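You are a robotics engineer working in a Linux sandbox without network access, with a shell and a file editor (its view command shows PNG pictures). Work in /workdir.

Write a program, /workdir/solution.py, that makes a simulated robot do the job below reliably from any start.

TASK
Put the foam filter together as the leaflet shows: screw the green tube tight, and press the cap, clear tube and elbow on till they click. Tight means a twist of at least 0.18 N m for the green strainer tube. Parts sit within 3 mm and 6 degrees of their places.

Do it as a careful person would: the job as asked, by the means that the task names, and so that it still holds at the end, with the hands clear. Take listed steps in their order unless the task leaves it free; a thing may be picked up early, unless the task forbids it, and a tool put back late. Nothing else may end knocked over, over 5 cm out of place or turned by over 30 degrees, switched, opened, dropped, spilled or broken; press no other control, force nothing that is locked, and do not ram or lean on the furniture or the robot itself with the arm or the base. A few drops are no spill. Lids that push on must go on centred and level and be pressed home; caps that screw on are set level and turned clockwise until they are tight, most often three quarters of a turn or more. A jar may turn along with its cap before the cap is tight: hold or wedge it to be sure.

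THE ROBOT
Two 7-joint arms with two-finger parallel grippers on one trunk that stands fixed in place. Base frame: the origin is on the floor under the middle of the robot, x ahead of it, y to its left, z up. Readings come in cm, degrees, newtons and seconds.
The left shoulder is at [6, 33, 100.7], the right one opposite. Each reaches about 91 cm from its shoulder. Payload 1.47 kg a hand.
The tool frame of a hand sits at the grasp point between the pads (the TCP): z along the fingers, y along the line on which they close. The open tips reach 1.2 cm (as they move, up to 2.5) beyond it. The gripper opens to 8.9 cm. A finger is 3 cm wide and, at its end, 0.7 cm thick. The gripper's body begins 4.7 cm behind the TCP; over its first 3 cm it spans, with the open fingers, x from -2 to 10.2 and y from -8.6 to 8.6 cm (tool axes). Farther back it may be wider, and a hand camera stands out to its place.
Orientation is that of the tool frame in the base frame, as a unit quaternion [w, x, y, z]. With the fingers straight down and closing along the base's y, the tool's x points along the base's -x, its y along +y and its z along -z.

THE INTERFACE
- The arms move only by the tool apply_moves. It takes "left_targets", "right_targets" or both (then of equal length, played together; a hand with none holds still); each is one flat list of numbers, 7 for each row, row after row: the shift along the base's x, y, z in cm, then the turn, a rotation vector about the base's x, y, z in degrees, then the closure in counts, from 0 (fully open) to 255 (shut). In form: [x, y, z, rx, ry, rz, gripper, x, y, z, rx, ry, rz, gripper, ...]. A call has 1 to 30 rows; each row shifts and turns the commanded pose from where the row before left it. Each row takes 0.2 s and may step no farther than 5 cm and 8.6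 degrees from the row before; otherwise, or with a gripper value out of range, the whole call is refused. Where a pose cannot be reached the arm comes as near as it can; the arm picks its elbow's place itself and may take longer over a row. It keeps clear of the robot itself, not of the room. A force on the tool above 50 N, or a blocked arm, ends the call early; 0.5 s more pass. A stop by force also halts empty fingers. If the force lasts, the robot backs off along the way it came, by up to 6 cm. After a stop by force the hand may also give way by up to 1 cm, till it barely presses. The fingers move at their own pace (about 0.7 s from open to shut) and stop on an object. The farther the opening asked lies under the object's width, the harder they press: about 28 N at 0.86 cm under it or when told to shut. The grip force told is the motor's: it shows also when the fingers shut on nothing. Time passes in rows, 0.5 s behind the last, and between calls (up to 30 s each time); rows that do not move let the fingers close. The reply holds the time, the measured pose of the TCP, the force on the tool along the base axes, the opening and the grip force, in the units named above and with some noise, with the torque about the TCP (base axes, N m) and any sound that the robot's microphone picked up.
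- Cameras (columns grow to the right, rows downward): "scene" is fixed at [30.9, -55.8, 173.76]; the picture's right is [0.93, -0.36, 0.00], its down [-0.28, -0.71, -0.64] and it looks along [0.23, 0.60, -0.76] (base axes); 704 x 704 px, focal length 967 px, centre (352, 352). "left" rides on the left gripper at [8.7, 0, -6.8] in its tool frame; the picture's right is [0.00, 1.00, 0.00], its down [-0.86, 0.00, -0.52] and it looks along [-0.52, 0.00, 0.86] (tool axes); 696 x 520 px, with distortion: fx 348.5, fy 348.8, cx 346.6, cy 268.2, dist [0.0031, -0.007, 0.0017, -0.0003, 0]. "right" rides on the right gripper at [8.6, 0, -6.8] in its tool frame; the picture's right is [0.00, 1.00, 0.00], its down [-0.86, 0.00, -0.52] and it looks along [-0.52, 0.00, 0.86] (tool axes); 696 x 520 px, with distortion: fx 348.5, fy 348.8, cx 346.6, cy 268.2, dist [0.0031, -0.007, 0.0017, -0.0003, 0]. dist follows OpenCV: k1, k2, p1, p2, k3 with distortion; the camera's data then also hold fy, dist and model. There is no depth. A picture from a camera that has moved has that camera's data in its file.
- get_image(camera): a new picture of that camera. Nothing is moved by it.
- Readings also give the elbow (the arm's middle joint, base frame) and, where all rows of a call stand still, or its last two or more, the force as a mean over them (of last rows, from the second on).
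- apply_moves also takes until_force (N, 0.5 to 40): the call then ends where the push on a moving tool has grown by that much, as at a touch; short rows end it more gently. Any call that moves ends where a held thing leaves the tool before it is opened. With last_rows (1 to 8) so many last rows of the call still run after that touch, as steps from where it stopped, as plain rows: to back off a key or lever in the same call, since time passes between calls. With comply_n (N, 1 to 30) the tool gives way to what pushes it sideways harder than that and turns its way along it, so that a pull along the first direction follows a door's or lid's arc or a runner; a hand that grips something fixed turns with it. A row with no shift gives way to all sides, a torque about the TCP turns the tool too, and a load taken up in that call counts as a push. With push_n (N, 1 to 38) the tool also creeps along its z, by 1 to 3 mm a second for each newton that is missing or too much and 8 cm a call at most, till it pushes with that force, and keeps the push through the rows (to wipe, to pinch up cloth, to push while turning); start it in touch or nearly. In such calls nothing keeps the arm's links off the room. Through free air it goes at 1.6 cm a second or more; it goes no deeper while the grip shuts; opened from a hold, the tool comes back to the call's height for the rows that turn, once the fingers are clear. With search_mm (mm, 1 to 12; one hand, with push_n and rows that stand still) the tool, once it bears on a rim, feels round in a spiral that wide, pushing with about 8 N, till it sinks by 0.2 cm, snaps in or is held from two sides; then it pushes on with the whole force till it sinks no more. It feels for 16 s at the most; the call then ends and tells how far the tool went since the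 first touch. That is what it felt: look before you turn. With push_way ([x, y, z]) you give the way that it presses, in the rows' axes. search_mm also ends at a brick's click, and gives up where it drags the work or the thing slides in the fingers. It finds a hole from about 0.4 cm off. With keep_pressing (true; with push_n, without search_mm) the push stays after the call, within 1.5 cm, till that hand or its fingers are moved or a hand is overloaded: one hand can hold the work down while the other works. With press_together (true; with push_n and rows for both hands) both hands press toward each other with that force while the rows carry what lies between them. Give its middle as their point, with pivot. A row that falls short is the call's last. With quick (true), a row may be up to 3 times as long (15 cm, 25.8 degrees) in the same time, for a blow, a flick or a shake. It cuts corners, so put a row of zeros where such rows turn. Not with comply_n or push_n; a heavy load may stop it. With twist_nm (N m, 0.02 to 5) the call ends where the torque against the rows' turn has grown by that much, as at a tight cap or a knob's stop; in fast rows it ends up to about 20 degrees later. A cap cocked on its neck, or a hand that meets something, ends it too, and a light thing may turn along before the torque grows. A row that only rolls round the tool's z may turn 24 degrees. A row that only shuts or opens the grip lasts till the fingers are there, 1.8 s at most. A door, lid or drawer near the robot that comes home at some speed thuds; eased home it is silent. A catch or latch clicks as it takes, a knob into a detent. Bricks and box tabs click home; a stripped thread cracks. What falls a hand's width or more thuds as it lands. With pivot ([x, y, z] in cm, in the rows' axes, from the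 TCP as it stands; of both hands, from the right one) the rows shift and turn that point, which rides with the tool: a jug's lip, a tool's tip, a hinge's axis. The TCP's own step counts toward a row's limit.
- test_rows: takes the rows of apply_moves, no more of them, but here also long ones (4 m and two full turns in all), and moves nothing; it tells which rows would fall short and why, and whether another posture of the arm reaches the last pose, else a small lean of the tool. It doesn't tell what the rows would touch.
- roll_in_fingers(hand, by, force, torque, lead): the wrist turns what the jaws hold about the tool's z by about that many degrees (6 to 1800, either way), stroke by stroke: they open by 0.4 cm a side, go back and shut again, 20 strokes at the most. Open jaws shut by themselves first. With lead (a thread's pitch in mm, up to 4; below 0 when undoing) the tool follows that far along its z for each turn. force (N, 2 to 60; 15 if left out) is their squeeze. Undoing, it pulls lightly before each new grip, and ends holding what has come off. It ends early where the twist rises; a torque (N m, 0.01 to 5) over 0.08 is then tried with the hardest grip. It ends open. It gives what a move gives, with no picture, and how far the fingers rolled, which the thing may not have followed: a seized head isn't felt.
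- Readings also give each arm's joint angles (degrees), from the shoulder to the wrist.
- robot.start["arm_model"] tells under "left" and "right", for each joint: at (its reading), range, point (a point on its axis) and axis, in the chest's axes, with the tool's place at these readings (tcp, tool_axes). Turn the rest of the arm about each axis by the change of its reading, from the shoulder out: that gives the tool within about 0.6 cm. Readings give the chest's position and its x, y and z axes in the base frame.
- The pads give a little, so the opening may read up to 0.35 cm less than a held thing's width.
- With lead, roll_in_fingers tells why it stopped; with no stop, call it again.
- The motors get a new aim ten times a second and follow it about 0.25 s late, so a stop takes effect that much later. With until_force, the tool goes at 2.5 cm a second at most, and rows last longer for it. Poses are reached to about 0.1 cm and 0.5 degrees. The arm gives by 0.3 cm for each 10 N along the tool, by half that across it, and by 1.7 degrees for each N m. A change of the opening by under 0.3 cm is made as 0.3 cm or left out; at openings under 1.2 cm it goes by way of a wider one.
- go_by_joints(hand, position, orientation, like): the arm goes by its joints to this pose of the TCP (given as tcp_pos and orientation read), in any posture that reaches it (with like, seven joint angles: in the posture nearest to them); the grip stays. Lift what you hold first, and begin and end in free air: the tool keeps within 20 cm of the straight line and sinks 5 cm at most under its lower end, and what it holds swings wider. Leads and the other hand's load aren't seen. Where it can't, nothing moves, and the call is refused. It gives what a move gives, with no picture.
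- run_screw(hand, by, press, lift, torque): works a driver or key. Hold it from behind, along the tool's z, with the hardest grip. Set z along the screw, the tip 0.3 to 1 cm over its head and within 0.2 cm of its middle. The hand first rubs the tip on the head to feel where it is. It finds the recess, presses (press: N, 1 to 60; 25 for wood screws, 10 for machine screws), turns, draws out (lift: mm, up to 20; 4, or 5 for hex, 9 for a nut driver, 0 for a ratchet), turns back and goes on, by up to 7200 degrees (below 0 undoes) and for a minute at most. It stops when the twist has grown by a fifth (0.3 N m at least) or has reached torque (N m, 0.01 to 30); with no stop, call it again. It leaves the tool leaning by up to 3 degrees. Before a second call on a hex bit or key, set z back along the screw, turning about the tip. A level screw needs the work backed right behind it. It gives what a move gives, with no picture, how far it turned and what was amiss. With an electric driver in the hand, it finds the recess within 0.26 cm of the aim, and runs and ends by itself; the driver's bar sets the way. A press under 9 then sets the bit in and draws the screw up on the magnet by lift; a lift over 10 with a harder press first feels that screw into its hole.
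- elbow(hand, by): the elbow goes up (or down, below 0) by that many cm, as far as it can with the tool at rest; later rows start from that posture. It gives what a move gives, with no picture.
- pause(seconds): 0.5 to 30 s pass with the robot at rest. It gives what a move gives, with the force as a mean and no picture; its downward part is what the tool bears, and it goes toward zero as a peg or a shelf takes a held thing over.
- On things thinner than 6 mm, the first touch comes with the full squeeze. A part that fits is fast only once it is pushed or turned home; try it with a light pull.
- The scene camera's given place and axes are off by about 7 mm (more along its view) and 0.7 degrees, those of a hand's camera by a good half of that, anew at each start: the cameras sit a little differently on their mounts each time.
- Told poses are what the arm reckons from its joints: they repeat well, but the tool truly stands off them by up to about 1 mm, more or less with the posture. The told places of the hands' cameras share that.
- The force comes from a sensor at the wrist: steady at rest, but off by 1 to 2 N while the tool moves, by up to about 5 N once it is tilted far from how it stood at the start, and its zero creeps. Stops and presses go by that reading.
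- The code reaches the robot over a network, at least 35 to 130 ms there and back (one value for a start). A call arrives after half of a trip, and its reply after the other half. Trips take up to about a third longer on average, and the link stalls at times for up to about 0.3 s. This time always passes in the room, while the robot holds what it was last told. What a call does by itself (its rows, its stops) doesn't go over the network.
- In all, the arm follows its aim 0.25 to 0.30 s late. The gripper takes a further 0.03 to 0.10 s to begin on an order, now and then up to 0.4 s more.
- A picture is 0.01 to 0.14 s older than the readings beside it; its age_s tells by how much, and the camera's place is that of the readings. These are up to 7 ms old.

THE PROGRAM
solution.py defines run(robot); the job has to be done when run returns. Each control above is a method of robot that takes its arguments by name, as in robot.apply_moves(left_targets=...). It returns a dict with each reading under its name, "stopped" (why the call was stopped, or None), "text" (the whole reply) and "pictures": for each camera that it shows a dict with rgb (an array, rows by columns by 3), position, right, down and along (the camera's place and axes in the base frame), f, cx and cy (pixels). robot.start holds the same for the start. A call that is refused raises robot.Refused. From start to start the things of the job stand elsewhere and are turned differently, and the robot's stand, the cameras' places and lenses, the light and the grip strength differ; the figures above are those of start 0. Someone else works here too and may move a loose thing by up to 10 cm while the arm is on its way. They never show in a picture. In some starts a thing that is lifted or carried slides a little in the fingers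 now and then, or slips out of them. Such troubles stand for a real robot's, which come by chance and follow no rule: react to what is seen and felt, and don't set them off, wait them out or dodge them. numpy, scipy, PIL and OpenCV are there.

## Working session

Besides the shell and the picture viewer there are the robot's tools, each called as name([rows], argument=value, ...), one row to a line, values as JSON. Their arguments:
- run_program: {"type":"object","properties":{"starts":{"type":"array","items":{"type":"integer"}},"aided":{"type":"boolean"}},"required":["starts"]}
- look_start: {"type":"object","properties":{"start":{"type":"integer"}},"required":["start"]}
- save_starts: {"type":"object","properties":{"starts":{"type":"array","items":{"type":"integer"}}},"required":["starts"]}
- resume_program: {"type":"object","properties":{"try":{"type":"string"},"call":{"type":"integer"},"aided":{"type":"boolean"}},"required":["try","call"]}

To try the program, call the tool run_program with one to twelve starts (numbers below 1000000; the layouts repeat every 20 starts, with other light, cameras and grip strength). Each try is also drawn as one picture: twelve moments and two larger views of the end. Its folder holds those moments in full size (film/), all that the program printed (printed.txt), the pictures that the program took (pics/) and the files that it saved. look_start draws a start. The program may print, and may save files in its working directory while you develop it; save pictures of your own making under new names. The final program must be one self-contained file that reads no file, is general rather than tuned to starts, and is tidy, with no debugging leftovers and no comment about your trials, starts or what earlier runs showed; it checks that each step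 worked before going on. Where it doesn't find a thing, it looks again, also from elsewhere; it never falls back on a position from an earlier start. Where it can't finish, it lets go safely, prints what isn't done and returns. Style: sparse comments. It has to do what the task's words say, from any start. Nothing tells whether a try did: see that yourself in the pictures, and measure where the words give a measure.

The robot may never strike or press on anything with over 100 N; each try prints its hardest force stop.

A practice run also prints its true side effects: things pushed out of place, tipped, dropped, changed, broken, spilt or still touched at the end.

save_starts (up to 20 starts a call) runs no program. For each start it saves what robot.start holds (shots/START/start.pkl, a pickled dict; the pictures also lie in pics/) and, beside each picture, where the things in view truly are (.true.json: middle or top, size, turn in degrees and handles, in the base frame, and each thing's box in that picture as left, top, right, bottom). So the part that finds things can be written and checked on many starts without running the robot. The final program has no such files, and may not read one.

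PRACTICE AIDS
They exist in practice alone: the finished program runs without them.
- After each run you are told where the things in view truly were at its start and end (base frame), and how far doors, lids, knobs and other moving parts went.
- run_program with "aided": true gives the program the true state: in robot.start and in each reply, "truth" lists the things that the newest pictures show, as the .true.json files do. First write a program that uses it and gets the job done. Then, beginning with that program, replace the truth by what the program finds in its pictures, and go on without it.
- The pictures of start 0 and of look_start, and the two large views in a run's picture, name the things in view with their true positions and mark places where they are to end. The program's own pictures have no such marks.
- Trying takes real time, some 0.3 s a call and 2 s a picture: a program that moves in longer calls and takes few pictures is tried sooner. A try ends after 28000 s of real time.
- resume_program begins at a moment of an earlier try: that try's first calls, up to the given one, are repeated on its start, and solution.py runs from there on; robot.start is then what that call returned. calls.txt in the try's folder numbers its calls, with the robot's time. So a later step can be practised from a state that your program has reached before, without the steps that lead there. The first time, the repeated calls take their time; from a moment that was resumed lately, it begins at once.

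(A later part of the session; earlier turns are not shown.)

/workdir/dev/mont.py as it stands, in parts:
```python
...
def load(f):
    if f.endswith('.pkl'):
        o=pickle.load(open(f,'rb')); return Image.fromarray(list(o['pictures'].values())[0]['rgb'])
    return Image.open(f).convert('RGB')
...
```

View /tmp/m.png

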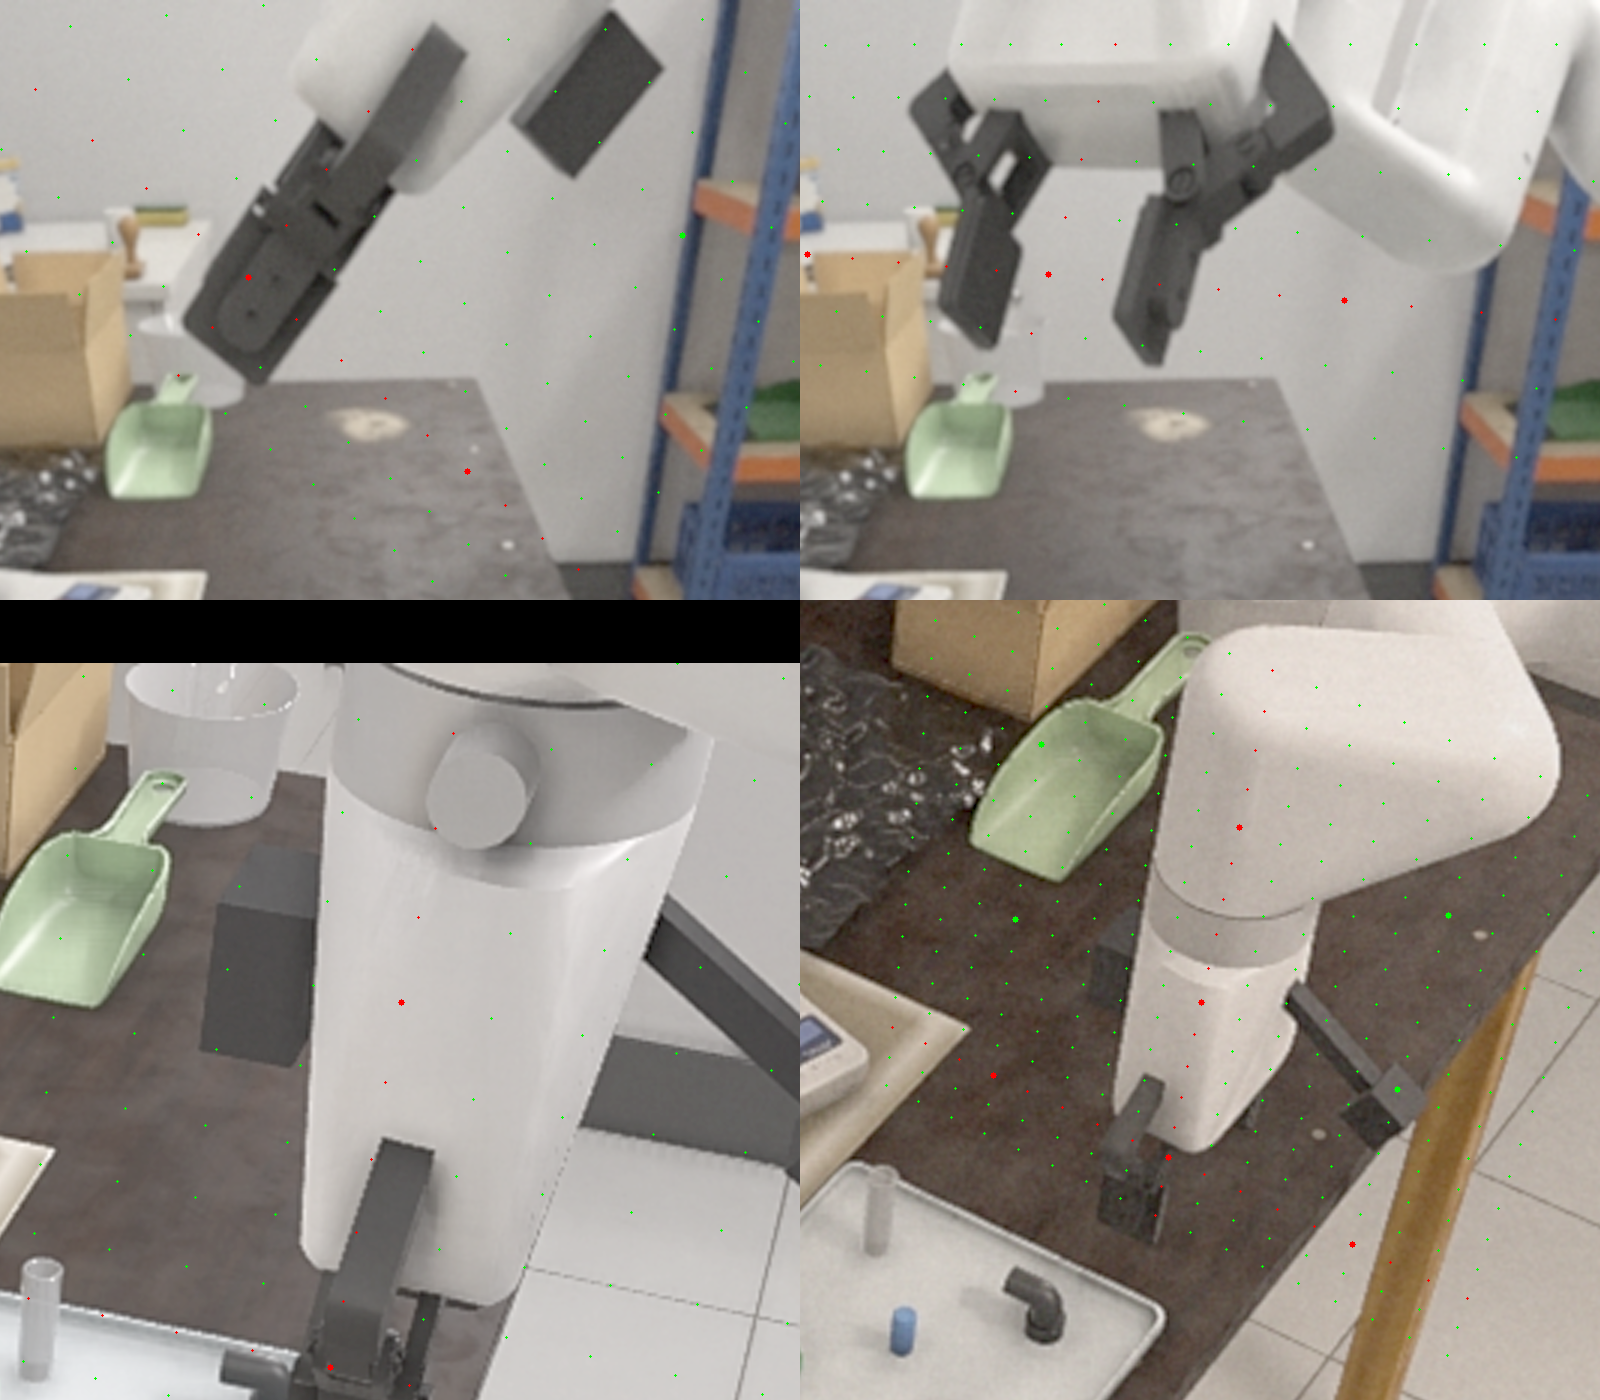

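```bash
cd /workdir && for r in 005 006 007; do echo "=== $r"; sed -n '/^def run/,$p' runs/${r}_start13/solution.py; done; echo; head -c 5000 runs/006_start13/printed.txt
```

```text
=== 005
def run(robot):
    b = Bot(robot)
    h = 'right'
    b.last = robot.pause(seconds=0.5); b.g[h] = counts(1.5)
    b.snap(h, 'start')
    axis = np.array([64.72, -1.7])
    def piv(): return [*(axis - b.pos(h)[:2]), 0.]
    def twist():
        o = b.last; F = np.array(o.get(h + '_mean force', o[h + '_contact_force'])); M = np.array(o[h + '_moment']); r = -np.array(piv()) / 100
        return round(M[2] + np.cross(r, F)[2], 3)
    a = 0
    for s in range(14):
        for part in range(1 if s == 0 else 2):
            o = b.by(h, [0, 0, 0], 6, w=[0, 0, -45], still=2, pivot=piv(), push_n=5, push_way=[0, 0, -1], twist_nm=0.15)
            b.show(h, f'turn {twist()}')
            if o['stopped']: break
        b.snap(h, 'turned'); tell(b, 'green', 'foot')
        if o['stopped']: break
        b.grip(h, counts(3.4), 0)
        b.by(h, [0, 0, 0], 12, w=[0, 0, 90], still=1, pivot=piv()); b.joints(h)
        b.grip(h, counts(1.5), 2); b.show(h, 'shut')
=== 006
def run(robot):
    b = Bot(robot)
    h = 'right'
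    b.last = robot.pause(seconds=0.5); b.g[h] = counts(1.5)
    b.snap(h, 'start')
    b.grip(h, counts(3.4), 2)
    A = Aim(b, h)
    base = np.array([64.7, -1.7, 80.03]); a0 = b.azim(h, base)
    def pose(a, F, g):
        R = ori(a, 40); return base + hold_offset(R, 2.4, 3.2) + give(R, [0, 0, -F]), R, g
    op, sh = counts(3.4), counts(1.3)
    a = a0
    for s in range(14):
        A.path([pose(x, 0, op) for x in np.linspace(a, a0 + 50, 13)[1:]] + [pose(a0 + 50, 0, op), pose(a0 + 50, 0, sh)], still=1); b.show(h, 'shut')
        F = 15
        A.path([pose(a0 + 50, F, sh)], still=3); b.show(h, f'press {twist(b, h, base)}')
        P = []
        for x in np.linspace(a0 + 50, a0 - 50, 13)[1:]:
            base[2] -= 0.15 / 360 * 100 / 12; P.append(pose(x, F, sh))
        o = A.path(P, still=3, twist_nm=0.15); b.show(h, f'turn {twist(b, h, base)}')
        if s % 3 == 2 or o['stopped']: b.snap(h, 'turned'); tell(b, 'green', 'foot')
        if o['stopped']: break
        a = a0 - 50
        A.path([pose(a, 0, sh), pose(a, 0, sh), pose(a, 0, op)], still=0)
    print(twist(b, h, base, 5)); b.show(h)
    print(b.last['text'])
=== 007
def run(robot):
    b = Bot(robot)
    h = 'right'
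    b.last = robot.pause(seconds=0.5); b.g[h] = counts(1.5)
    b.snap(h, 'start')
    op, sh = counts(3.4), counts(1.3)
    b.grip(h, op, 2)
    A = Aim(b, h)
    base = np.array([64.6, -1.4, 79.6]); a0 = b.azim(h, base)
    def pose(a, d, g, f=0):
        R = ori(a, 40); return base + hold_offset(R, 2.4, 3.2) + [f*np.cos(np.radians(a)), f*np.sin(np.radians(a)), -d], R, g
    a = a0 + 25
    A.path([pose(x, 0, op) for x in np.linspace(a0 + 15, a, 3)[1:]] + [pose(a, 0, op), pose(a, 0, sh)], still=2); b.show(h, 'shut')
    def loc(): 
        R = ori(a, 0); return (R.T @ np.array(b.last[h + '_mean force'])).round(1) * [1, -1, -1], (R.T @ (b.pos(h) - pose(a, 0, 0)[0])).round(2) * [1, -1, -1]
    for d in (0.1, 0.2, 0.4, 0.6, 0.8, 1.0, 1.2, 1.4):
        A.path([pose(a, d, sh)], still=3); print('down', d, *loc())
        if b.last[h + '_mean force'][2] > 24: break
    for i in range(2): b.last = robot.pause(seconds=1); print('wait', *loc())
    for f in (0.1, 0.2, 0.0, -0.1, -0.2, 0):
        A.path([pose(a, d, sh, f)], still=3); print('fwd', f, *loc())
    for i in range(24):
        a -= 2
        A.path([pose(a, d, sh)], still=3); print('tw', round(a - a0, 1), round(np.degrees(np.arctan2(b.rot(h)[1, 0], b.rot(h)[0, 0])) - a0, 1), twist(b, h, base, 3), *loc())
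        if i % 4 == 3: b.snap(h); tell(b, 'green', 'foot')

shut t 84.5 p [64.59, -2.16, 85.69] F [1.13, 0.17, 0.12] M [0.0, -0.03, 0.02] gap 2.37 27.7
press [0.037] t 85.8 p [64.6, -2.15, 85.69] F [-1.43, -3.09, 6.69] M [-0.02, 0.1, 0.04] gap 2.37 27.9
turn [0.028] t 89.5 p [64.33, -1.51, 85.64] F [-0.02, 0.43, 4.73] M [0.05, 0.17, 0.03] gap 2.37 27.5
shut t 95.0 p [64.63, -2.14, 85.69] F [0.71, 0.12, -0.26] M [0.06, -0.02, 0.02] gap 2.4 27.6
press [0.038] t 96.4 p [64.63, -2.13, 85.69] F [-0.92, -2.87, 4.55] M [0.02, 0.09, 0.04] gap 2.4 28.0
turn [0.051] t 100.0 p [64.35, -1.57, 85.6] F [0.27, -0.34, 4.17] M [-0.06, 0.02, 0.05] gap 2.4 27.8
shut t 105.6 p [64.57, -2.16, 85.65] F [0.45, -0.24, 0.11] M [-0.04, 0.02, 0.07] gap 2.37 28.2
press [0.077] t 107.0 p [64.6, -2.11, 85.65] F [-1.44, -2.96, 4.83] M [-0.05, 0.14, 0.08] gap 2.37 27.8
turn [0.041] t 110.6 p [64.34, -1.51, 85.55] F [0.22, -0.29, 3.02] M [0.01, 0.09, 0.04] gap 2.37 27.8
     green [64.7, -1.7, 83.6] [79.9, 87.3] yaw -13.0 tilt 0
     foot [64.7, -1.7, 77.9] [75.0, 80.8] yaw -119.0 tilt 0
shut t 116.3 p [64.57, -2.18, 85.72] F [-0.03, 0.14, 0.17] M [-0.06, 0.02, 0.06] gap 2.4 28.1
press [0.049] t 117.7 p [64.61, -2.13, 85.72] F [-2.96, -1.95, 6.01] M [-0.1, 0.15, 0.06] gap 2.4 28.0
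turn [0.058] t 121.3 p [64.4, -1.47, 85.65] F [1.31, -0.29, 3.62] M [0.0, 0.07, 0.06] gap 2.4 27.5
shut t 126.8 p [64.6, -2.18, 85.71] F [1.18, -0.27, 0.31] M [-0.03, 0.08, 0.09] gap 2.37 27.4
press [0.108] t 128.2 p [64.62, -2.14, 85.71] F [-0.99, -3.56, 6.14] M [-0.09, 0.21, 0.11] gap 2.37 27.9
turn [0.025] t 131.8 p [64.28, -1.33, 85.64] F [0.14, 1.12, 4.71] M [0.17, 0.05, 0.03] gap 2.37 27.7
shut t 137.3 p [64.59, -2.17, 85.71] F [0.23, 0.08, 0.49] M [-0.02, 0.02, 0.05] gap 2.4 28.2
press [0.051] t 138.7 p [64.62, -2.14, 85.71] F [-2.42, -2.49, 6.78] M [-0.05, 0.14, 0.06] gap 2.4 27.7
turn [0.019] t 142.4 p [64.38, -1.51, 85.63] F [0.26, 0.31, 4.51] M [-0.03, 0.06, 0.02] gap 2.4 28.2
     green [64.8, -1.7, 83.5] [79.8, 87.2] yaw 47.0 tilt 0
     foot [64.8, -1.7, 77.9] [75.0, 80.8] yaw -123.0 tilt 0
shut t 148.0 p [64.62, -2.21, 85.7] F [0.07, 0.11, 0.7] M [-0.02, -0.06, 0.04] gap 2.37 27.9
press [0.031] t 149.4 p [64.68, -2.14, 85.71] F [-2.14, -3.05, 6.55] M [-0.03, 0.03, 0.04] gap 2.37 27.6
turn [0.03] t 153.1 p [64.42, -1.51, 85.63] F [-0.27, 0.09, 4.63] M [-0.01, 0.07, 0.03] gap 2.37 28.3
shut t 158.6 p [64.62, -2.16, 85.72] F [0.47, 0.0, 0.29] M [-0.04, -0.01, 0.04] gap 2.4 27.8
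press [0.052] t 160.1 p [64.65, -2.13, 85.72] F [-2.26, -2.83, 6.43] M [-0.08, 0.11, 0.06] gap 2.4 27.7
turn [0.034] t 163.7 p [64.38, -1.45, 85.67] F [-0.82, -0.68, 4.46] M [0.2, 0.03, 0.03] gap 2.4 27.9
shut t 169.3 p [64.58, -2.11, 85.7] F [-0.62, -0.41, 0.84] M [-0.06, 0.04, 0.03] gap 2.37 28.2
press [0.069] t 170.7 p [64.63, -2.09, 85.7] F [-3.14, -2.08, 6.41] M [-0.1, 0.16, 0.08] gap 2.37 28.0
turn [0.02] t 174.3 p [64.46, -1.48, 85.65] F [-0.18, 0.29, 4.08] M [0.15, 0.05, 0.02] gap 2.37 28.3
     green [64.8, -1.7, 83.4] [79.7, 87.1] yaw 106.0 tilt 0
     foot [64.8, -1.7, 77.9] [75.0, 80.8] yaw -127.0 tilt 0
shut t 180.1 p [64.6, -2.16, 85.72] F [0.39, 0.11, 0.12] M [-0.01, 0.05, 0.08] gap 2.4 28.6
press [0.039] t 181.5 p [64.67, -2.1, 85.7] F [-2.85, -2.08, 5.88] M [-0.1, 0.15, 0.05] gap 2.4 27.7
turn [0.018] t 185.1 p [64.45, -1.51, 85.66] F [0.22, 0.45, 3.78] M [0.17, 0.0, 0.02] gap 2.4 27.8
shut t 191.3 p [64.63, -2.14, 85.73] F [0.5, -0.09, -0.07] M [0.02, 0.04, 0.03] gap 2.4 27.3
press [0.081] t 192.7 p [64.72, -2.08, 85.73] F [-2.27, -2.17, 5.82] M [-0.02, 0.18, 0.09] gap 2.4 28.2
turn [0.11] t 196.7 p [64.47, -1.57, 85.61] F [0.33, -0.25, 3.93] M [-0.04, 0.05, 0.11] gap 2.4 27.6
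shut t 202.3 p [64.62, -2.16, 85.69] F [0.98, -0.49, 0.26] M [0.01, 0.02, 0.05] gap 2.37 27.8
press [0.055] t 203.7 p [64.73, -2.05, 85.67] F [-1.35, -2.43, 4.57] M [-0.07, 0.12, 0.06] gap 2.37 27.7
  STOP stopped in row 4 (right hand): the torque grew by the amount asked; the commanded pose is now the measured one
  TEXT stopped in row 4 (right hand): the torque grew by the amount asked; the commanded pose is now the measured one
turn [-0.02] t 205.4 p [64.44, -1.79, 85.65] F [-0.1, -0.2, 1.2] M [0.03, -0.01, -0.02] gap 2.37 28.5
     green [64.6, -1.4, 83.3] [79.6, 87.0] yaw -114.0 tilt 0
     foot [64.6, -1.4, 77.9] [75.0, 80.8] yaw -152.0 tilt 0
[-0.02, 0.039, 0.067, 0.037, 0.047]
 t 210.0 p [64.47, -1.8, 85.65] F [-0.98, 0.85, 0.21] M [-0.03, 0.05, 0.05] gap 2.37 27.5
clock: 210.0
left_tcp_pos: [54.97, 25.11, 91.98]
left_orientation: [0.143, 0.851, -0.313, 0.398]
left_contact_force: [0.1, 0.2, -0.2]
left_mean force: [0.17, 0.29, -0.15]
left_moment: [-0.03, 0.01, -0.02]
left_finger_gap: 7.52
left_finger_force: 0.1
left_joint angles: [-92.9, 36.3, 95.3, 151.3, 7.6, -5.6, -57.3]
left_elbow: [10.41, 50.21, 124.59]
right_tcp_pos: [64.47, -1.8, 85.65]
right_orientation: [-0.159, 0.828, 0.445, 0.303]
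right_contact_force: [-1.0, 0.7, 0.1]
right_mean force: [-0.98, 0.85, 0.21]
right_moment: [-0.03, 0.05, 0.05]
right_finger_gap: 2.37
right_finger_forc
```

```bash
cd /workdir && for r in 008 009; do echo "=== $r"; sed -n '/^def run/,$p' runs/${r}_start13/solution.py; done; echo; head -c 3500 runs/007_start13/printed.txt; echo; grep -v '^  ' runs/009_start13/printed.txt | cut -c1-170 | head -70
```

```text
=== 008
def run(robot):
    b = Bot(robot)
    h = 'right'
    b.last = robot.pause(seconds=0.5); b.g[h] = counts(1.5)
    b.grip(h, counts(4), 2); b.by(h, [0, 0, 8], 3, still=1); b.snap(h); b.go(h, [55, -28, 95], ori(0, 40))
    h = 'left'
    b.snap(h)
    z = 5.4
    for k, t, sq in (('blk', 2.2, 0.3), ('blu', 1.8, 0.5), ('yel', 1.6, 0.8)):
        pick(b, h, k, 5.6, 0.3, sq)
        over(b, h, k, 5.6, 0.3, 12.4)
        b.by(h, [0, 0, -1.2], 3, still=3); b.show(h, 'in')
        b.by(h, [0, 0, -(12.4 - 1.2 - z - 0.6)], 8, still=3, until_force=6); b.show(h, 'down')
        sink(b, h, 5, 0.3, 3)
        b.grip(h, counts(7)); b.by(h, [0, 0, 9], 3, still=1); b.snap(h, 'done'); tell(b, k, 'foot')
        z += t
    b.go(h, [55, 25, 95], ori(-40, 50))
    h = 'right'
    b.snap(h)
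    pick(b, h, 'stone', 1.4, 1.5, 0.3)
    over(b, h, 'stone', 1.4, 1.5, 12.4)
    sink(b, h, 3, 0.5, 3)
    b.grip(h, counts(3)); b.by(h, [0, 0, 4], 3, still=1); b.snap(h, 'done'); tell(b, 'stone', 'foot')
    def press(k):
        A = Aim(b, h); R = A.R; fw = np.array([R[0, 0], R[1, 0], 0]); fw /= np.linalg.norm(fw)
        for i in range(16):
            F = np.array(b.last[h + '_mean force'])
            d = np.array([0, 0, -0.3]) + np.array([F[0], F[1], 0]) * (abs(F[:2]).max() > 1) / 30 - 0.03 * fw * (F[2] > 2)
            o = A.path([(A.p + d, R, b.g[h])], still=3); b.show(h, f'press {A.p.round(2)}')
            if 'click' in o['text'] or o[h + '_mean force'][2] > 34: break
        b.joints(h); print(o['text'].split('chest axes')[1], [k for k in o if 'left' not in k and 'right' not in k])
        b.go(h, b.pos(h) * 2 - A.p, still=2); b.show(h, 'eased')
        b.grip(h, counts(b.last[h + '_finger_gap'] + 1.5)); b.by(h, [0, 0, 5], 3, still=1); b.snap(h, 'done'); tell(b, k, 'foot')
    b.go(h, [55, -28, 95], ori(0, 40)); b.snap(h)
    pick(b, h, 'cap', 4.6, 0.3, 0.9)
    over(b, h, 'cap', 4.6, 0.3, 12.4)
    press('cap')
    zc = b.T['cap']['foot_top_z'][1] - 75
    b.go(h, [55, -28, 97], ori(0, 40)); b.snap(h)
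    pick(b, h, 'clear', 1.8, 1.8, 0.9)
    over(b, h, 'clear', 1.8, 1.8, zc + 0.4)
    press('clear')
    zc = b.T['clear']['foot_top_z'][1] - 75
    b.go(h, [55, -28, 102], ori(0, 40)); b.snap(h)
    pick(b, h, 'elb', 2.4, 0.3, 0.9, az=3)
    over(b, h, 'elb', 2.4, 0.3, zc + 0.4)
    press('elb')
    b.go(h, [55, -28, 102], ori(0, 40)); b.snap('left'); b.snap('scene'); tell(b, *b.T)
=== 009
def run(robot):
    b = Bot(robot)
    h = 'right'
    b.last = robot.pause(seconds=0.5); b.g[h] = counts(3.7); b.g['left'] = counts(7)
    b.snap(h)
    def land(k, n):
        b.by(h, [0, 0, -n], 8, still=3, until_force=6); b.show(h, 'landed')
        b.grip(h, counts(b.last[h + '_finger_gap'] + 1.2)); b.show(h, 'open'); b.by(h, [0, 0, 3], 2, still=1); b.snap(h, 'loose'); tell(b, k)
    land('cap', 2)
    R = b.rot(h); t = b.T['cap']
    b.go(h, corner_to(b, h, 0.3, t['centre'], t['foot_top_z'][1] + 1.5, R), g=counts(0.3), still=4)
    b.go(h, corner_to(b, h, 0.3, t['centre'], t['foot_top_z'][1] + 0.3, R), still=2); b.show(h, 'above')
    press(b, h, 'cap', extra=1)
    b.by(h, [0, 0, 4], 2, still=1); b.snap(h, 'done'); tell(b, 'cap', 'foot')
    zc = b.T['cap']['foot_top_z'][1] - 75
    b.go(h, [55, -28, 97], ori(0, 40)); b.snap(h)
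    pick(b, h, 'clear', 1.8, 2.5, 0.9)
    over(b, h, 'clear', 1.8, 2.5, zc + 0.4)
    land('clear', 2)
    R = b.rot(h); t = b.T['clear']
    b.go(h, corner_to(b, h, 0.8, t['centre'], t['foot_top_z'][1] + 1.5, R), still=1)
    b.grip(h, counts(0.8), 3)
    b.go(h, corner_to(b, h, 0.8, t['centre'], t['foot_top_z'][1] + 0.3, R), still=2); b.show(h, 'above')
    press(b, h, 'clear')
    b.by(h, [0, 0, 4], 2, still=1); b.snap(h, 'done'); tell(b, 'cap', 'clear', 'foot')
    zc = b.T['clear']['foot_top_z'][1] - 75
    b.go(h, [55, -28, 102], ori(0, 40)); b.snap(h)
    pick(b, h, 'elb', 2.4, 0.3, 0.9, az=3)
    over(b, h, 'elb', 2.4, 0.3, zc + 0.4)
    land('elb', 2)
    R = b.rot(h); t = b.T['elb']; e = base_of(b, 'clear')
    b.go(h, corner_to(b, h, 2, e, t['foot_top_z'][0] + 1.55, R), still=2)
    b.grip(h, counts(1.8), 3); b.show(h, 'pipe')
    press(b, h, 'elb')
    b.grip(h, counts(3.5), 2)
    b.by(h, [0, 0, 5], 2, still=1); b.snap(h, 'done'); tell(b, 'cap', 'clear', 'elb', 'foot')
    b.go(h, [55, -28, 102], ori(0, 40)); b.snap('left'); b.snap('scene')

shut t 215.3 p [64.34, -1.85, 85.68] F [0.46, 0.0, 0.34] M [-0.1, 0.04, 0.01] gap 2.37 27.6
down 0.1 [-1.5 -0.3  2.3] [-0.02 -0.05  0.01]
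down 0.2 [-0.8 -0.2  3.8] [-0.02 -0.05  0.01]
down 0.4 [-2.   0.5  6.5] [-0.02 -0.05  0.01]
down 0.6 [-3.3  1.2  9.1] [-0.01 -0.06  0.01]
down 0.8 [-4.4  1.8 11.8] [-0.01 -0.06  0.01]
down 1.0 [-5.7  2.5 14.4] [-0.01 -0.07 -0.  ]
down 1.2 [-6.6  2.9 16.8] [ 0.02 -0.05  0.01]
down 1.4 [-7.7  3.4 19.4] [ 0.06 -0.07  0.01]
wait [-7.3  3.3 19.3] [ 0.1  -0.08  0.01]
wait [-6.9  3.1 19.1] [ 0.11 -0.08  0.01]
fwd 0.1 [-7.3  2.6 19. ] [ 0.13 -0.08  0.01]
fwd 0.2 [-5.5  2.1 18.4] [ 0.29 -0.12  0.01]
fwd 0.0 [-0.7  0.3 16.8] [ 0.28 -0.12  0.01]
fwd -0.1 [ 1.4 -0.3 16.1] [ 0.28 -0.12  0.01]
fwd -0.2 [ 3.4 -0.8 15.4] [ 0.26 -0.12  0.01]
fwd 0 [-0.8  0.1 16.4] [ 0.28 -0.12  0.01]
tw 23.0 23.8 [0.3, 0.24, 0.22] [-0.5 -0.1 16.2] [ 0.29 -0.1  -0.  ]
tw 21.0 22.3 [0.327, 0.277, 0.247] [-1.4  1.  16.6] [ 0.3  -0.09 -0.  ]
tw 19.0 20.1 [0.328, 0.269, 0.18] [-0.9 -0.3 16.3] [ 0.34 -0.08 -0.02]
tw 17.0 18.3 [0.32, 0.27, 0.26] [-0.2 -0.3 16.2] [ 0.37 -0.04 -0.03]
     green [64.9, -1.0, 83.3] [79.6, 87.0] yaw -119.0 tilt 0
     foot [64.9, -1.0, 77.9] [75.0, 80.8] yaw -154.0 tilt 0
tw 15.0 16.3 [0.351, 0.251, 0.191] [ 1.  -0.6 16. ] [ 0.35 -0.05 -0.04]
tw 13.0 13.8 [0.4, 0.251, 0.221] [ 1.6 -0.4 16. ] [ 0.37 -0.05 -0.05]
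tw 11.0 12.2 [0.371, 0.291, 0.281] [ 0.4 -1.  15.3] [ 0.34 -0.04 -0.05]
tw 9.0 9.9 [0.381, 0.331, 0.301] [ 0.7 -0.7 15.3] [ 0.35 -0.01 -0.06]
     green [64.9, -1.1, 83.3] [79.6, 87.0] yaw -125.0 tilt 0
     foot [64.9, -1.1, 77.9] [75.0, 80.8] yaw -161.0 tilt 0
tw 7.0 7.8 [0.28, 0.2, 0.23] [ 1.   0.5 15.1] [ 0.38  0.   -0.07]
tw 5.0 5.7 [0.26, 0.23, 0.21] [-0.8  0.5 15.4] [ 0.37  0.01 -0.08]
tw 3.0 3.9 [0.281, 0.17, 0.16] [-1.1  0.4 15.4] [ 0.35  0.03 -0.08]
tw 1.0 1.7 [0.33, 0.27, 0.21] [-0.4  0.1 15.2] [ 0.37  0.02 -0.09]
     green [65.0, -1.1, 83.3] [79.6, 87.0] yaw -132.0 tilt 0
     foot [65.0, -1.1, 77.9] [75.0, 80.8] yaw -167.0 tilt 0
tw -1.0 0.1 [0.27, 0.18, 0.23] [ 1.4 -0.2 14.7] [ 0.34  0.05 -0.1 ]
tw -3.0 -2.4 [0.279, 0.279, 0.199] [ 0.7  0.4 14.9] [ 0.35  0.06 -0.11]
tw -5.0 -4.4 [0.34, 0.269, 0.259] [ 0.2  0.7 15.2] [ 0.33  0.07 -0.12]
tw -7.0 -6.6 [0.319, 0.258, 0.208] [ 0.3  0.9 15.6] [ 0.31  0.11 -0.15]
     green [64.9, -1.1, 83.3] [79.6, 87.0] yaw -135.0 tilt 0
     foot [64.9, -1.1, 77.9] [75.0, 80.8] yaw -171.0 tilt 0
tw -9.0 -8.2 [0.269, 0.268, 0.208] [ 0.5  1.  15.6] [ 0.29  0.12 -0.16]
tw -11.0 -10.5 [0.268, 0.258, 0.188] [ 0.4  1.1 15.8] [ 0.28  0.14 -0.18]
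tw -13.0 -12.6 [0.228, 0.16, 0.14] [-0.5  0.7 15.2] [ 0.28  0.16 -0.19]
tw -15.0 -14.2 [0.316, 0.196, 0.216] [ 1.1  1.2 14.9] [ 0.27  0.18 -0.21]
     green [65.0, -1.1, 83.3] [79.6, 87.0] yaw -136.0 tilt 0
     foot [65.0, -1.1, 77.9] [75.0, 80.8] yaw -171.0 tilt 0
tw -17.0 -16.4 [0.261, 0.21, 0.16] [-0.6  0.5 15.6] [ 0.25  0.19 -0.23]
tw -19.0 -18.7 [0.249, 0.229, 0.179] [-0.6  1.  15.7] [ 0.25  0.21 -0.26]
tw -21.0 -20.7 [0.259, 0.21, 0.15] [-0.7  0.9 15.5] [ 0.23  0.22 -0.28]
tw -23.0 -22.6 [0.255, 0.225, 0.185] [ 0.9  1.5 14.9] [ 0.23  0.22 -0.29]
     green [65.0, -1.1, 83.3] [79.6, 87.0] yaw -138.0 tilt 0
     foot [65.0, -1.1, 77.9] [75.0, 80.8] yaw -173.0 tilt 0

landed t 357.1 p [64.27, -1.47, 89.96] F [0.5, 0.5, 0.2] M [-0.07, 0.08, 0.01] gap 4.51 27.4
open t 358.5 p [64.28, -1.47, 89.97] F [0.34, 0.32, 0.19] M [-0.03, 0.06, 0.03] gap 5.73 0.0
above t 362.7 p [64.27, -1.55, 91.71] F [0.12, 0.17, -0.09] M [-0.03, 0.0, 0.0] gap 0.29 0.1
press [64.27 -1.55 91.41] t 366.0 p [64.24, -1.57, 91.53] F [0.1, 0.03, 2.32] M [-0.03, 0.05, 0.04] gap 0.0 22.4
press [64.17 -1.6  90.81] t 367.4 p [64.36, -1.73, 91.49] F [0.79, -1.56, 8.49] M [-0.04, -0.04, 0.01] gap 0.0 21.7
press [64.1  -1.71 90.21] t 368.9 p [64.35, -1.72, 91.47] F [-0.1, -2.5, 14.64] M [-0.07, -0.04, -0.02] gap 0.0 21.8
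press [64.   -1.84 89.61] t 370.4 p [64.34, -1.74, 91.46] F [-0.32, -1.62, 20.55] M [-0.02, -0.03, 0.0] gap 0.0 22.6
press [63.89 -1.95 89.01] t 371.8 p [64.3, -1.8, 91.36] F [-1.35, -2.25, 25.28] M [-0.03, -0.01, 0.01] gap 0.0 22.1
press [63.75 -2.08 88.41] t 373.3 p [64.28, -1.82, 91.34] F [-2.11, -2.66, 31.97] M [-0.01, -0.02, 0.0] gap 0.0 22.1
 [64.28, -1.82, 91.34] [19.7, 22.8, 6.0, 116.8, -21.2, -1.9, 17.2] [21.1, -27.01, 125.7]
eased t 375.0 p [64.16, -1.82, 91.45] F [0.34, 0.21, 0.83] M [-0.07, 0.05, -0.01] gap 0.4 0.1
at t 385.1 p [61.36, -30.97, 80.69] F [-0.1, 0.1, 0.3] M [-0.02, 0.03, 0.01] gap 3.81 0.1
grip t 386.9 p [61.36, -30.98, 80.69] F [-0.01, -0.1, 0.12] M [0.0, 0.0, 0.03] gap 1.79 24.8
lifted t 388.9 p [61.39, -31.0, 88.76] F [0.06, 0.04, -0.06] M [-0.03, 0.01, -0.01] gap 1.79 24.9
over t 395.4 p [64.17, -1.57, 94.28] F [-0.04, 0.14, 0.08] M [-0.04, -0.01, 0.0] gap 1.79 25.6
 [64.17, -1.57, 94.28] [23.4, 19.1, 4.5, 114.9, -7.6, 6.4, 6.0] [19.2, -26.78, 126.69]
landed t 397.4 p [64.13, -1.53, 93.59] F [0.0, -0.3, -0.2] M [-0.02, 0.07, 0.05] gap 1.79 25.3
open t 398.8 p [64.14, -1.51, 93.64] F [-0.01, 0.01, -0.05] M [-0.02, 0.0, 0.02] gap 3.01 0.1
above t 404.1 p [64.02, -1.53, 96.81] F [0.0, 0.08, 0.13] M [-0.01, 0.0, 0.01] gap 0.8 0.2
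press [64.02 -1.53 96.51] t 407.0 p [64.04, -1.5, 96.57] F [-0.31, -0.01, 1.74] M [0.01, 0.06, 0.05] gap 0.8 0.4
press [64.02 -1.53 96.21] t 408.4 p [64.06, -1.46, 96.54] F [-0.56, -0.04, 5.03] M [-0.01, 0.01, 0.01] gap 0.8 0.4
press [63.96 -1.56 95.61] t 409.8 p [64.07, -1.42, 96.5] F [-0.93, -0.23, 9.95] M [0.0, -0.02, 0.01] gap 0.8 0.5
press [63.91 -1.59 95.01] t 411.2 p [64.11, -1.38, 96.47] F [-1.0, -0.1, 14.97] M [0.01, 0.01, 0.01] gap 0.83 0.7
press [63.85 -1.62 94.41] t 412.6 p [64.19, -1.3, 96.43] F [-0.4, 0.59, 20.17] M [0.06, -0.05, 0.04] gap 0.83 0.7
press [63.79 -1.65 93.81] t 414.0 p [63.98, -1.44, 96.36] F [-6.42, -3.07, 26.8] M [0.07, 0.12, 0.09] gap 0.83 0.8
 [63.98, -1.44, 96.36] [23.6, 17.0, 4.4, 115.8, -7.9, 5.4, 6.4] [18.31, -27.2, 127.2]
eased t 416.0 p [64.0, -1.47, 96.48] F [0.27, 0.08, 0.89] M [-0.03, 0.04, 0.03] gap 0.8 0.0
at t 426.4 p [50.0, -31.51, 78.58] F [-0.1, 0.0, 0.1] M [-0.01, 0.01, 0.02] gap 4.4 0.1
grip t 428.2 p [50.0, -31.51, 78.58] F [-0.06, 0.14, 0.09] M [-0.02, -0.02, 0.01] gap 2.37 27.5
lifted t 430.2 p [50.03, -31.45, 86.59] F [-0.23, -0.03, -0.05] M [0.0, 0.03, 0.03] gap 2.37 26.9
over t 437.0 p [64.15, -1.47, 97.15] F [-0.12, -0.03, 0.15] M [-0.03, 0.0, 0.01] gap 2.37 27.7
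 [64.15, -1.47, 97.15] [30.9, 16.4, -2.3, 113.9, 2.9, 9.6, -2.3] [17.5, -26.41, 127.31]
landed t 438.8 p [64.19, -1.48, 96.6] F [-0.2, -0.4, -0.3] M [0.05, -0.02, 0.05] gap 2.37 27.5
open t 440.2 p [64.19, -1.48, 96.64] F [-0.12, -0.27, 0.08] M [0.04, 0.02, 0.06] gap 3.55 0.1
pipe t 444.4 p [64.06, -1.56, 96.92] F [-0.09, -0.24, 0.4] M [-0.02, 0.05, 0.04] gap 2.24 18.9
press [64.06 -1.56 96.62] t 447.2 p [64.07, -1.57, 96.81] F [-0.63, -0.36, 1.99] M [0.0, -0.01, 0.03] gap 2.24 18.1
press [64.06 -1.56 96.32] t 448.6 p [64.03, -1.59, 96.54] F [-1.59, -0.97, 3.51] M [-0.04, 0.03, 0.03] gap 2.24 18.3
press [63.95 -1.62 95.72] t 450.1 p [64.03, -1.59, 96.52] F [-3.48, -1.91, 9.88] M [-0.09, 0.04, 0.02] gap 2.24 17.8
press [63.78 -1.72 95.12] t 451.5 p [63.98, -1.63, 96.49] F [-2.32, -0.87, 15.0] M [-0.06, 0.0, 0.0] gap 2.24 18.0
press [63.64 -1.78 94.52] t 452.9 p [63.91, -1.63, 96.4] F [-2.54, -1.88, 19.92] M [-0.09, -0.05, 0.03] gap 2.24 18.5
 [63.91, -1.63, 96.4] [30.7, 16.6, -2.1, 116.2, 2.6, 5.6, -2.1] [17.61, -26.3, 127.29]
eased t 455.6 p [63.99, -1.54, 96.61] F [0.28, 0.07, 0.47] M [-0.01, 0.05, 0.04] gap 2.24 18.4
```

```bash
cd /workdir && python3 - <<'EOF'
import pickle
s=pickle.load(open('shots/0/start.pkl','rb'))
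for h in ('right',):
    print(s['arm_model'][h])
print({k:(v if k!='rgb' else v.shape) for k,v in s['pictures']['right'].items()})
EOF
grep -h "ready\|cal \|foot " runs/010_start{1,2,9}/printed.txt | cut -c1-200; grep -h -A1 "^over" runs/008_start13/printed.txt | grep -v "^over\|--"; cat runs/010_start1/calls.txt | head -20
```

```text
{'at': [-49.18, -15.88, 14.87, 119.16, 4.15, 76.27, 144.15], 'range': [[-175.0, 175.0], [-116.0, 118.0], [-175.0, 175.0], [-3.0, 181.0], [-175.0, 175.0], [-95.0, 178.0], [-175.0, 175.0]], 'point': [[6.0, -33.0, 0.0], [6.0, -33.0, 0.0], [0.76, -26.93, 28.18], [4.97, -29.75, 29.57], [33.76, -49.85, 28.94], [33.76, -49.85, 28.94], [39.92, -54.29, 19.23]], 'axis': [[0.0, 0.0, 1.0], [0.7567, 0.6537, 0.0], [-0.1789, 0.207, 0.9618], [0.57, 0.8186, -0.0702], [0.7875, -0.5687, -0.2377], [0.5855, 0.8107, 0.0002], [-0.0002, 0.0004, -1.0]], 'slides': [False, False, False, False, False, False, False], 'tcp': [39.91, -54.29, 4.25], 'tool_axes': [[-1.0, -0.0002, 0.0002], [-0.0002, 1.0, 0.0004], [-0.0002, 0.0004, -1.0]]}
{'position': array([ 31.21, -54.33, 111.72]), 'right': array([-4.0e-04,  1.0e+00,  1.1e-03]), 'down': array([ 8.562e-01, -2.000e-04,  5.166e-01]), 'along': array([ 0.5166,  0.0011, -0.8562]), 'f': 348.5, 'cx': 346.6, 'cy': 268.2, 'fy': 348.8, 'dist': array([ 0.0031, -0.007 ,  0.0017, -0.0003,  0.    ]), 'model': 'radial', 'age_s': 0.099, 'rgb': (520, 696, 3)}
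ready [51.37, 29.97, 107.02] [19.6, -25.2, -13.2, 133.5, -11.6, 44.8, 12.7] [-0.99, 36.8, 129.4]
ready [51.35, -29.99, 107.0] [20.3, -25.2, -13.6, 133.4, -12.8, 44.9, 13.6] [-0.89, -36.91, 129.39]
cal [-0.04  0.09 -0.03] [0.12 0.2  0.17] [56.92, 30.76, 93.57] [14.0, 3.5, -8.9, 120.9, -10.2, 47.2, 47.9] [13.0, 32.11, 129.61]
cal [-0.   -0.13  0.06] [-0.15 -0.33 -0.04] [49.42, 33.4, 90.72] [46.0, -21.3, -54.4, 150.8, 36.6, 22.0, -85.9] [3.6, 41.59, 129.1]
foot [0.04 0.05 0.06] [ 0.06  0.24 -0.02] [53.5, 8.97, 91.42] [145.1, -18.0, -102.7, 138.0, 68.1, -24.5, -68.6] [17.31, 34.59, 128.2]
cal [ 0.02  0.02 -0.01] [0.03 0.04 0.08] [52.7, -20.38, 94.99] [20.3, -2.4, -2.2, 125.3, -10.8, 48.5, 48.1] [9.9, -31.79, 130.2]
cal [-0.04 -0.07 -0.06] [0.38 0.14 0.23] [45.86, -24.47, 92.0] [54.4, -32.0, -53.7, 156.2, 16.1, 22.2, -70.1] [1.92, -45.9, 127.19]
foot [0.05 0.03 0.01] [-0.23  0.09 -0.25] [54.08, 1.58, 91.37] [175.4, -25.8, -122.2, 120.3, 82.2, -25.8, -87.2] [21.58, -29.82, 125.9]
ready [51.33, 29.96, 106.98] [20.1, -25.3, -13.5, 133.6, -12.2, 44.7, 13.0] [-1.0, 36.91, 129.39]
ready [51.3, -29.99, 107.04] [20.2, -25.4, -13.6, 133.6, -12.4, 44.7, 13.0] [-1.0, -36.91, 129.4]
cal [-0.04  0.01  0.01] [ 0.26 -0.2   0.08] [72.1, 28.19, 93.61] [16.0, 33.1, -12.7, 80.0, -1.3, 58.2, 41.3] [25.81, 28.51, 122.4]
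cal [ 0.   -0.07  0.04] [ 0.3  -0.13  0.16] [64.66, 31.1, 90.7] [-26.3, 15.4, 23.7, 118.9, 48.3, 29.7, -89.0] [18.11, 36.6, 127.7]
foot [ 0.01 -0.03 -0.08] [-0.25  0.08 -0.27] [70.08, 2.62, 91.28] [34.0, 30.8, -5.5, 105.1, 33.8, -0.8, -29.0] [22.4, 22.51, 123.2]
cal [ 0.04 -0.02  0.06] [ 0.09 -0.01 -0.2 ] [68.68, -26.35, 95.06] [17.6, 25.5, -11.3, 89.1, -3.4, 56.7, 42.5] [22.8, -28.81, 124.89]
cal [ 0.06 -0.02  0.05] [ 0.14 -0.35 -0.41] [61.33, -29.52, 92.11] [-12.9, 7.7, 10.2, 124.7, 54.9, 33.6, -93.4] [14.99, -34.1, 129.0]
foot [-0.04 -0.09 -0.07] [-0.1   0.42  0.56] [70.0, -3.48, 91.29] [36.0, 30.3, -7.9, 105.3, 39.7, 0.3, -34.1] [22.01, -22.21, 123.4]
ready [51.34, 30.02, 107.0] [20.0, -25.3, -13.5, 133.6, -12.2, 44.7, 13.2] [-0.99, 36.9, 129.4]
ready [51.29, -29.98, 106.96] [20.6, -25.5, -13.9, 133.9, -12.9, 44.4, 13.6] [-1.11, -37.0, 129.31]
cal [-0.02 -0.04 -0.03] [-0.01  0.07 -0.1 ] [57.13, 17.69, 93.57] [22.0, 7.7, -2.8, 115.7, -10.2, 48.0, 47.5] [14.47, 29.79, 128.99]
cal [ 0.01 -0.01  0.09] [-0.26 -0.18 -0.14] [50.47, 21.83, 90.75] [28.3, -7.8, -21.9, 143.7, 58.2, 31.5, -99.8] [7.71, 34.3, 130.4]
foot [-0.03  0.09  0.  ] [-0.02  0.3   0.29] [51.72, -3.66, 91.36] [54.1, 14.7, -5.5, 119.7, 103.0, -6.3, -94.5] [13.7, 23.2, 127.69]
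cal [-0.09 -0.09 -0.03] [0.08 0.04 0.18] [52.9, -36.11, 94.97] [11.0, -5.0, -11.6, 128.0, -11.7, 48.4, 48.6] [8.69, -33.5, 130.29]
cal [0.14 0.03 0.06] [ 0.07 -0.22 -0.09] [45.31, -38.24, 92.12] [37.9, -40.0, -60.5, 158.3, -4.4, 22.5, -56.3] [-4.49, -46.98, 124.8]
foot [-0.02 -0.   -0.03] [ 0.06  0.25 -0.1 ] [50.88, -11.3, 91.33] [77.0, -2.9, -47.5, 153.8, 14.3, -17.1, -12.4] [10.21, -31.92, 130.11]
 [64.39, -1.25, 90.37] [-99.8, -41.4, 125.2, 104.7, 79.1, 22.9, -53.7] [13.9, 12.41, 120.69]
 [64.33, -1.17, 90.32] [-126.6, -28.2, 159.2, 109.0, 46.7, 6.5, -37.0] [18.3, 19.52, 124.2]
 [64.24, -1.14, 90.34] [-112.2, -32.8, 142.5, 106.6, 66.1, 13.0, -49.7] [16.28, 16.31, 123.09]
 [64.17, -1.61, 91.82] [10.6, 22.9, 15.5, 114.2, -32.6, 4.5, 26.1] [21.49, -28.72, 125.69]
 [64.25, -1.43, 90.43] [18.1, 23.8, 8.4, 115.1, -20.6, 1.8, 16.3] [21.5, -27.11, 125.41]
 [64.19, -1.58, 93.73] [24.8, 19.7, 3.3, 115.3, -4.5, 5.3, 3.1] [19.29, -26.5, 126.5]
 [64.06, -1.52, 97.18] [42.8, 16.7, -14.1, 113.6, 13.5, 10.6, -10.1] [16.59, -24.91, 127.31]
1 3.8 s go_by_joints
2 7.5 s go_by_joints
3 7.6 s get_image
4 9.6 s apply_moves
5 9.6 s get_image
6 12.8 s apply_moves
7 12.9 s get_image
8 15.3 s apply_moves
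9 15.3 s get_image
10 17.6 s apply_moves
11 17.7 s get_image
12 19.5 s apply_moves
13 19.6 s get_image
14 22.8 s apply_moves
15 22.8 s get_image
16 25.8 s apply_moves
17 25.9 s get_image
18 28.5 s apply_moves
19 30.9 s apply_moves
20 34.7 s apply_moves
```

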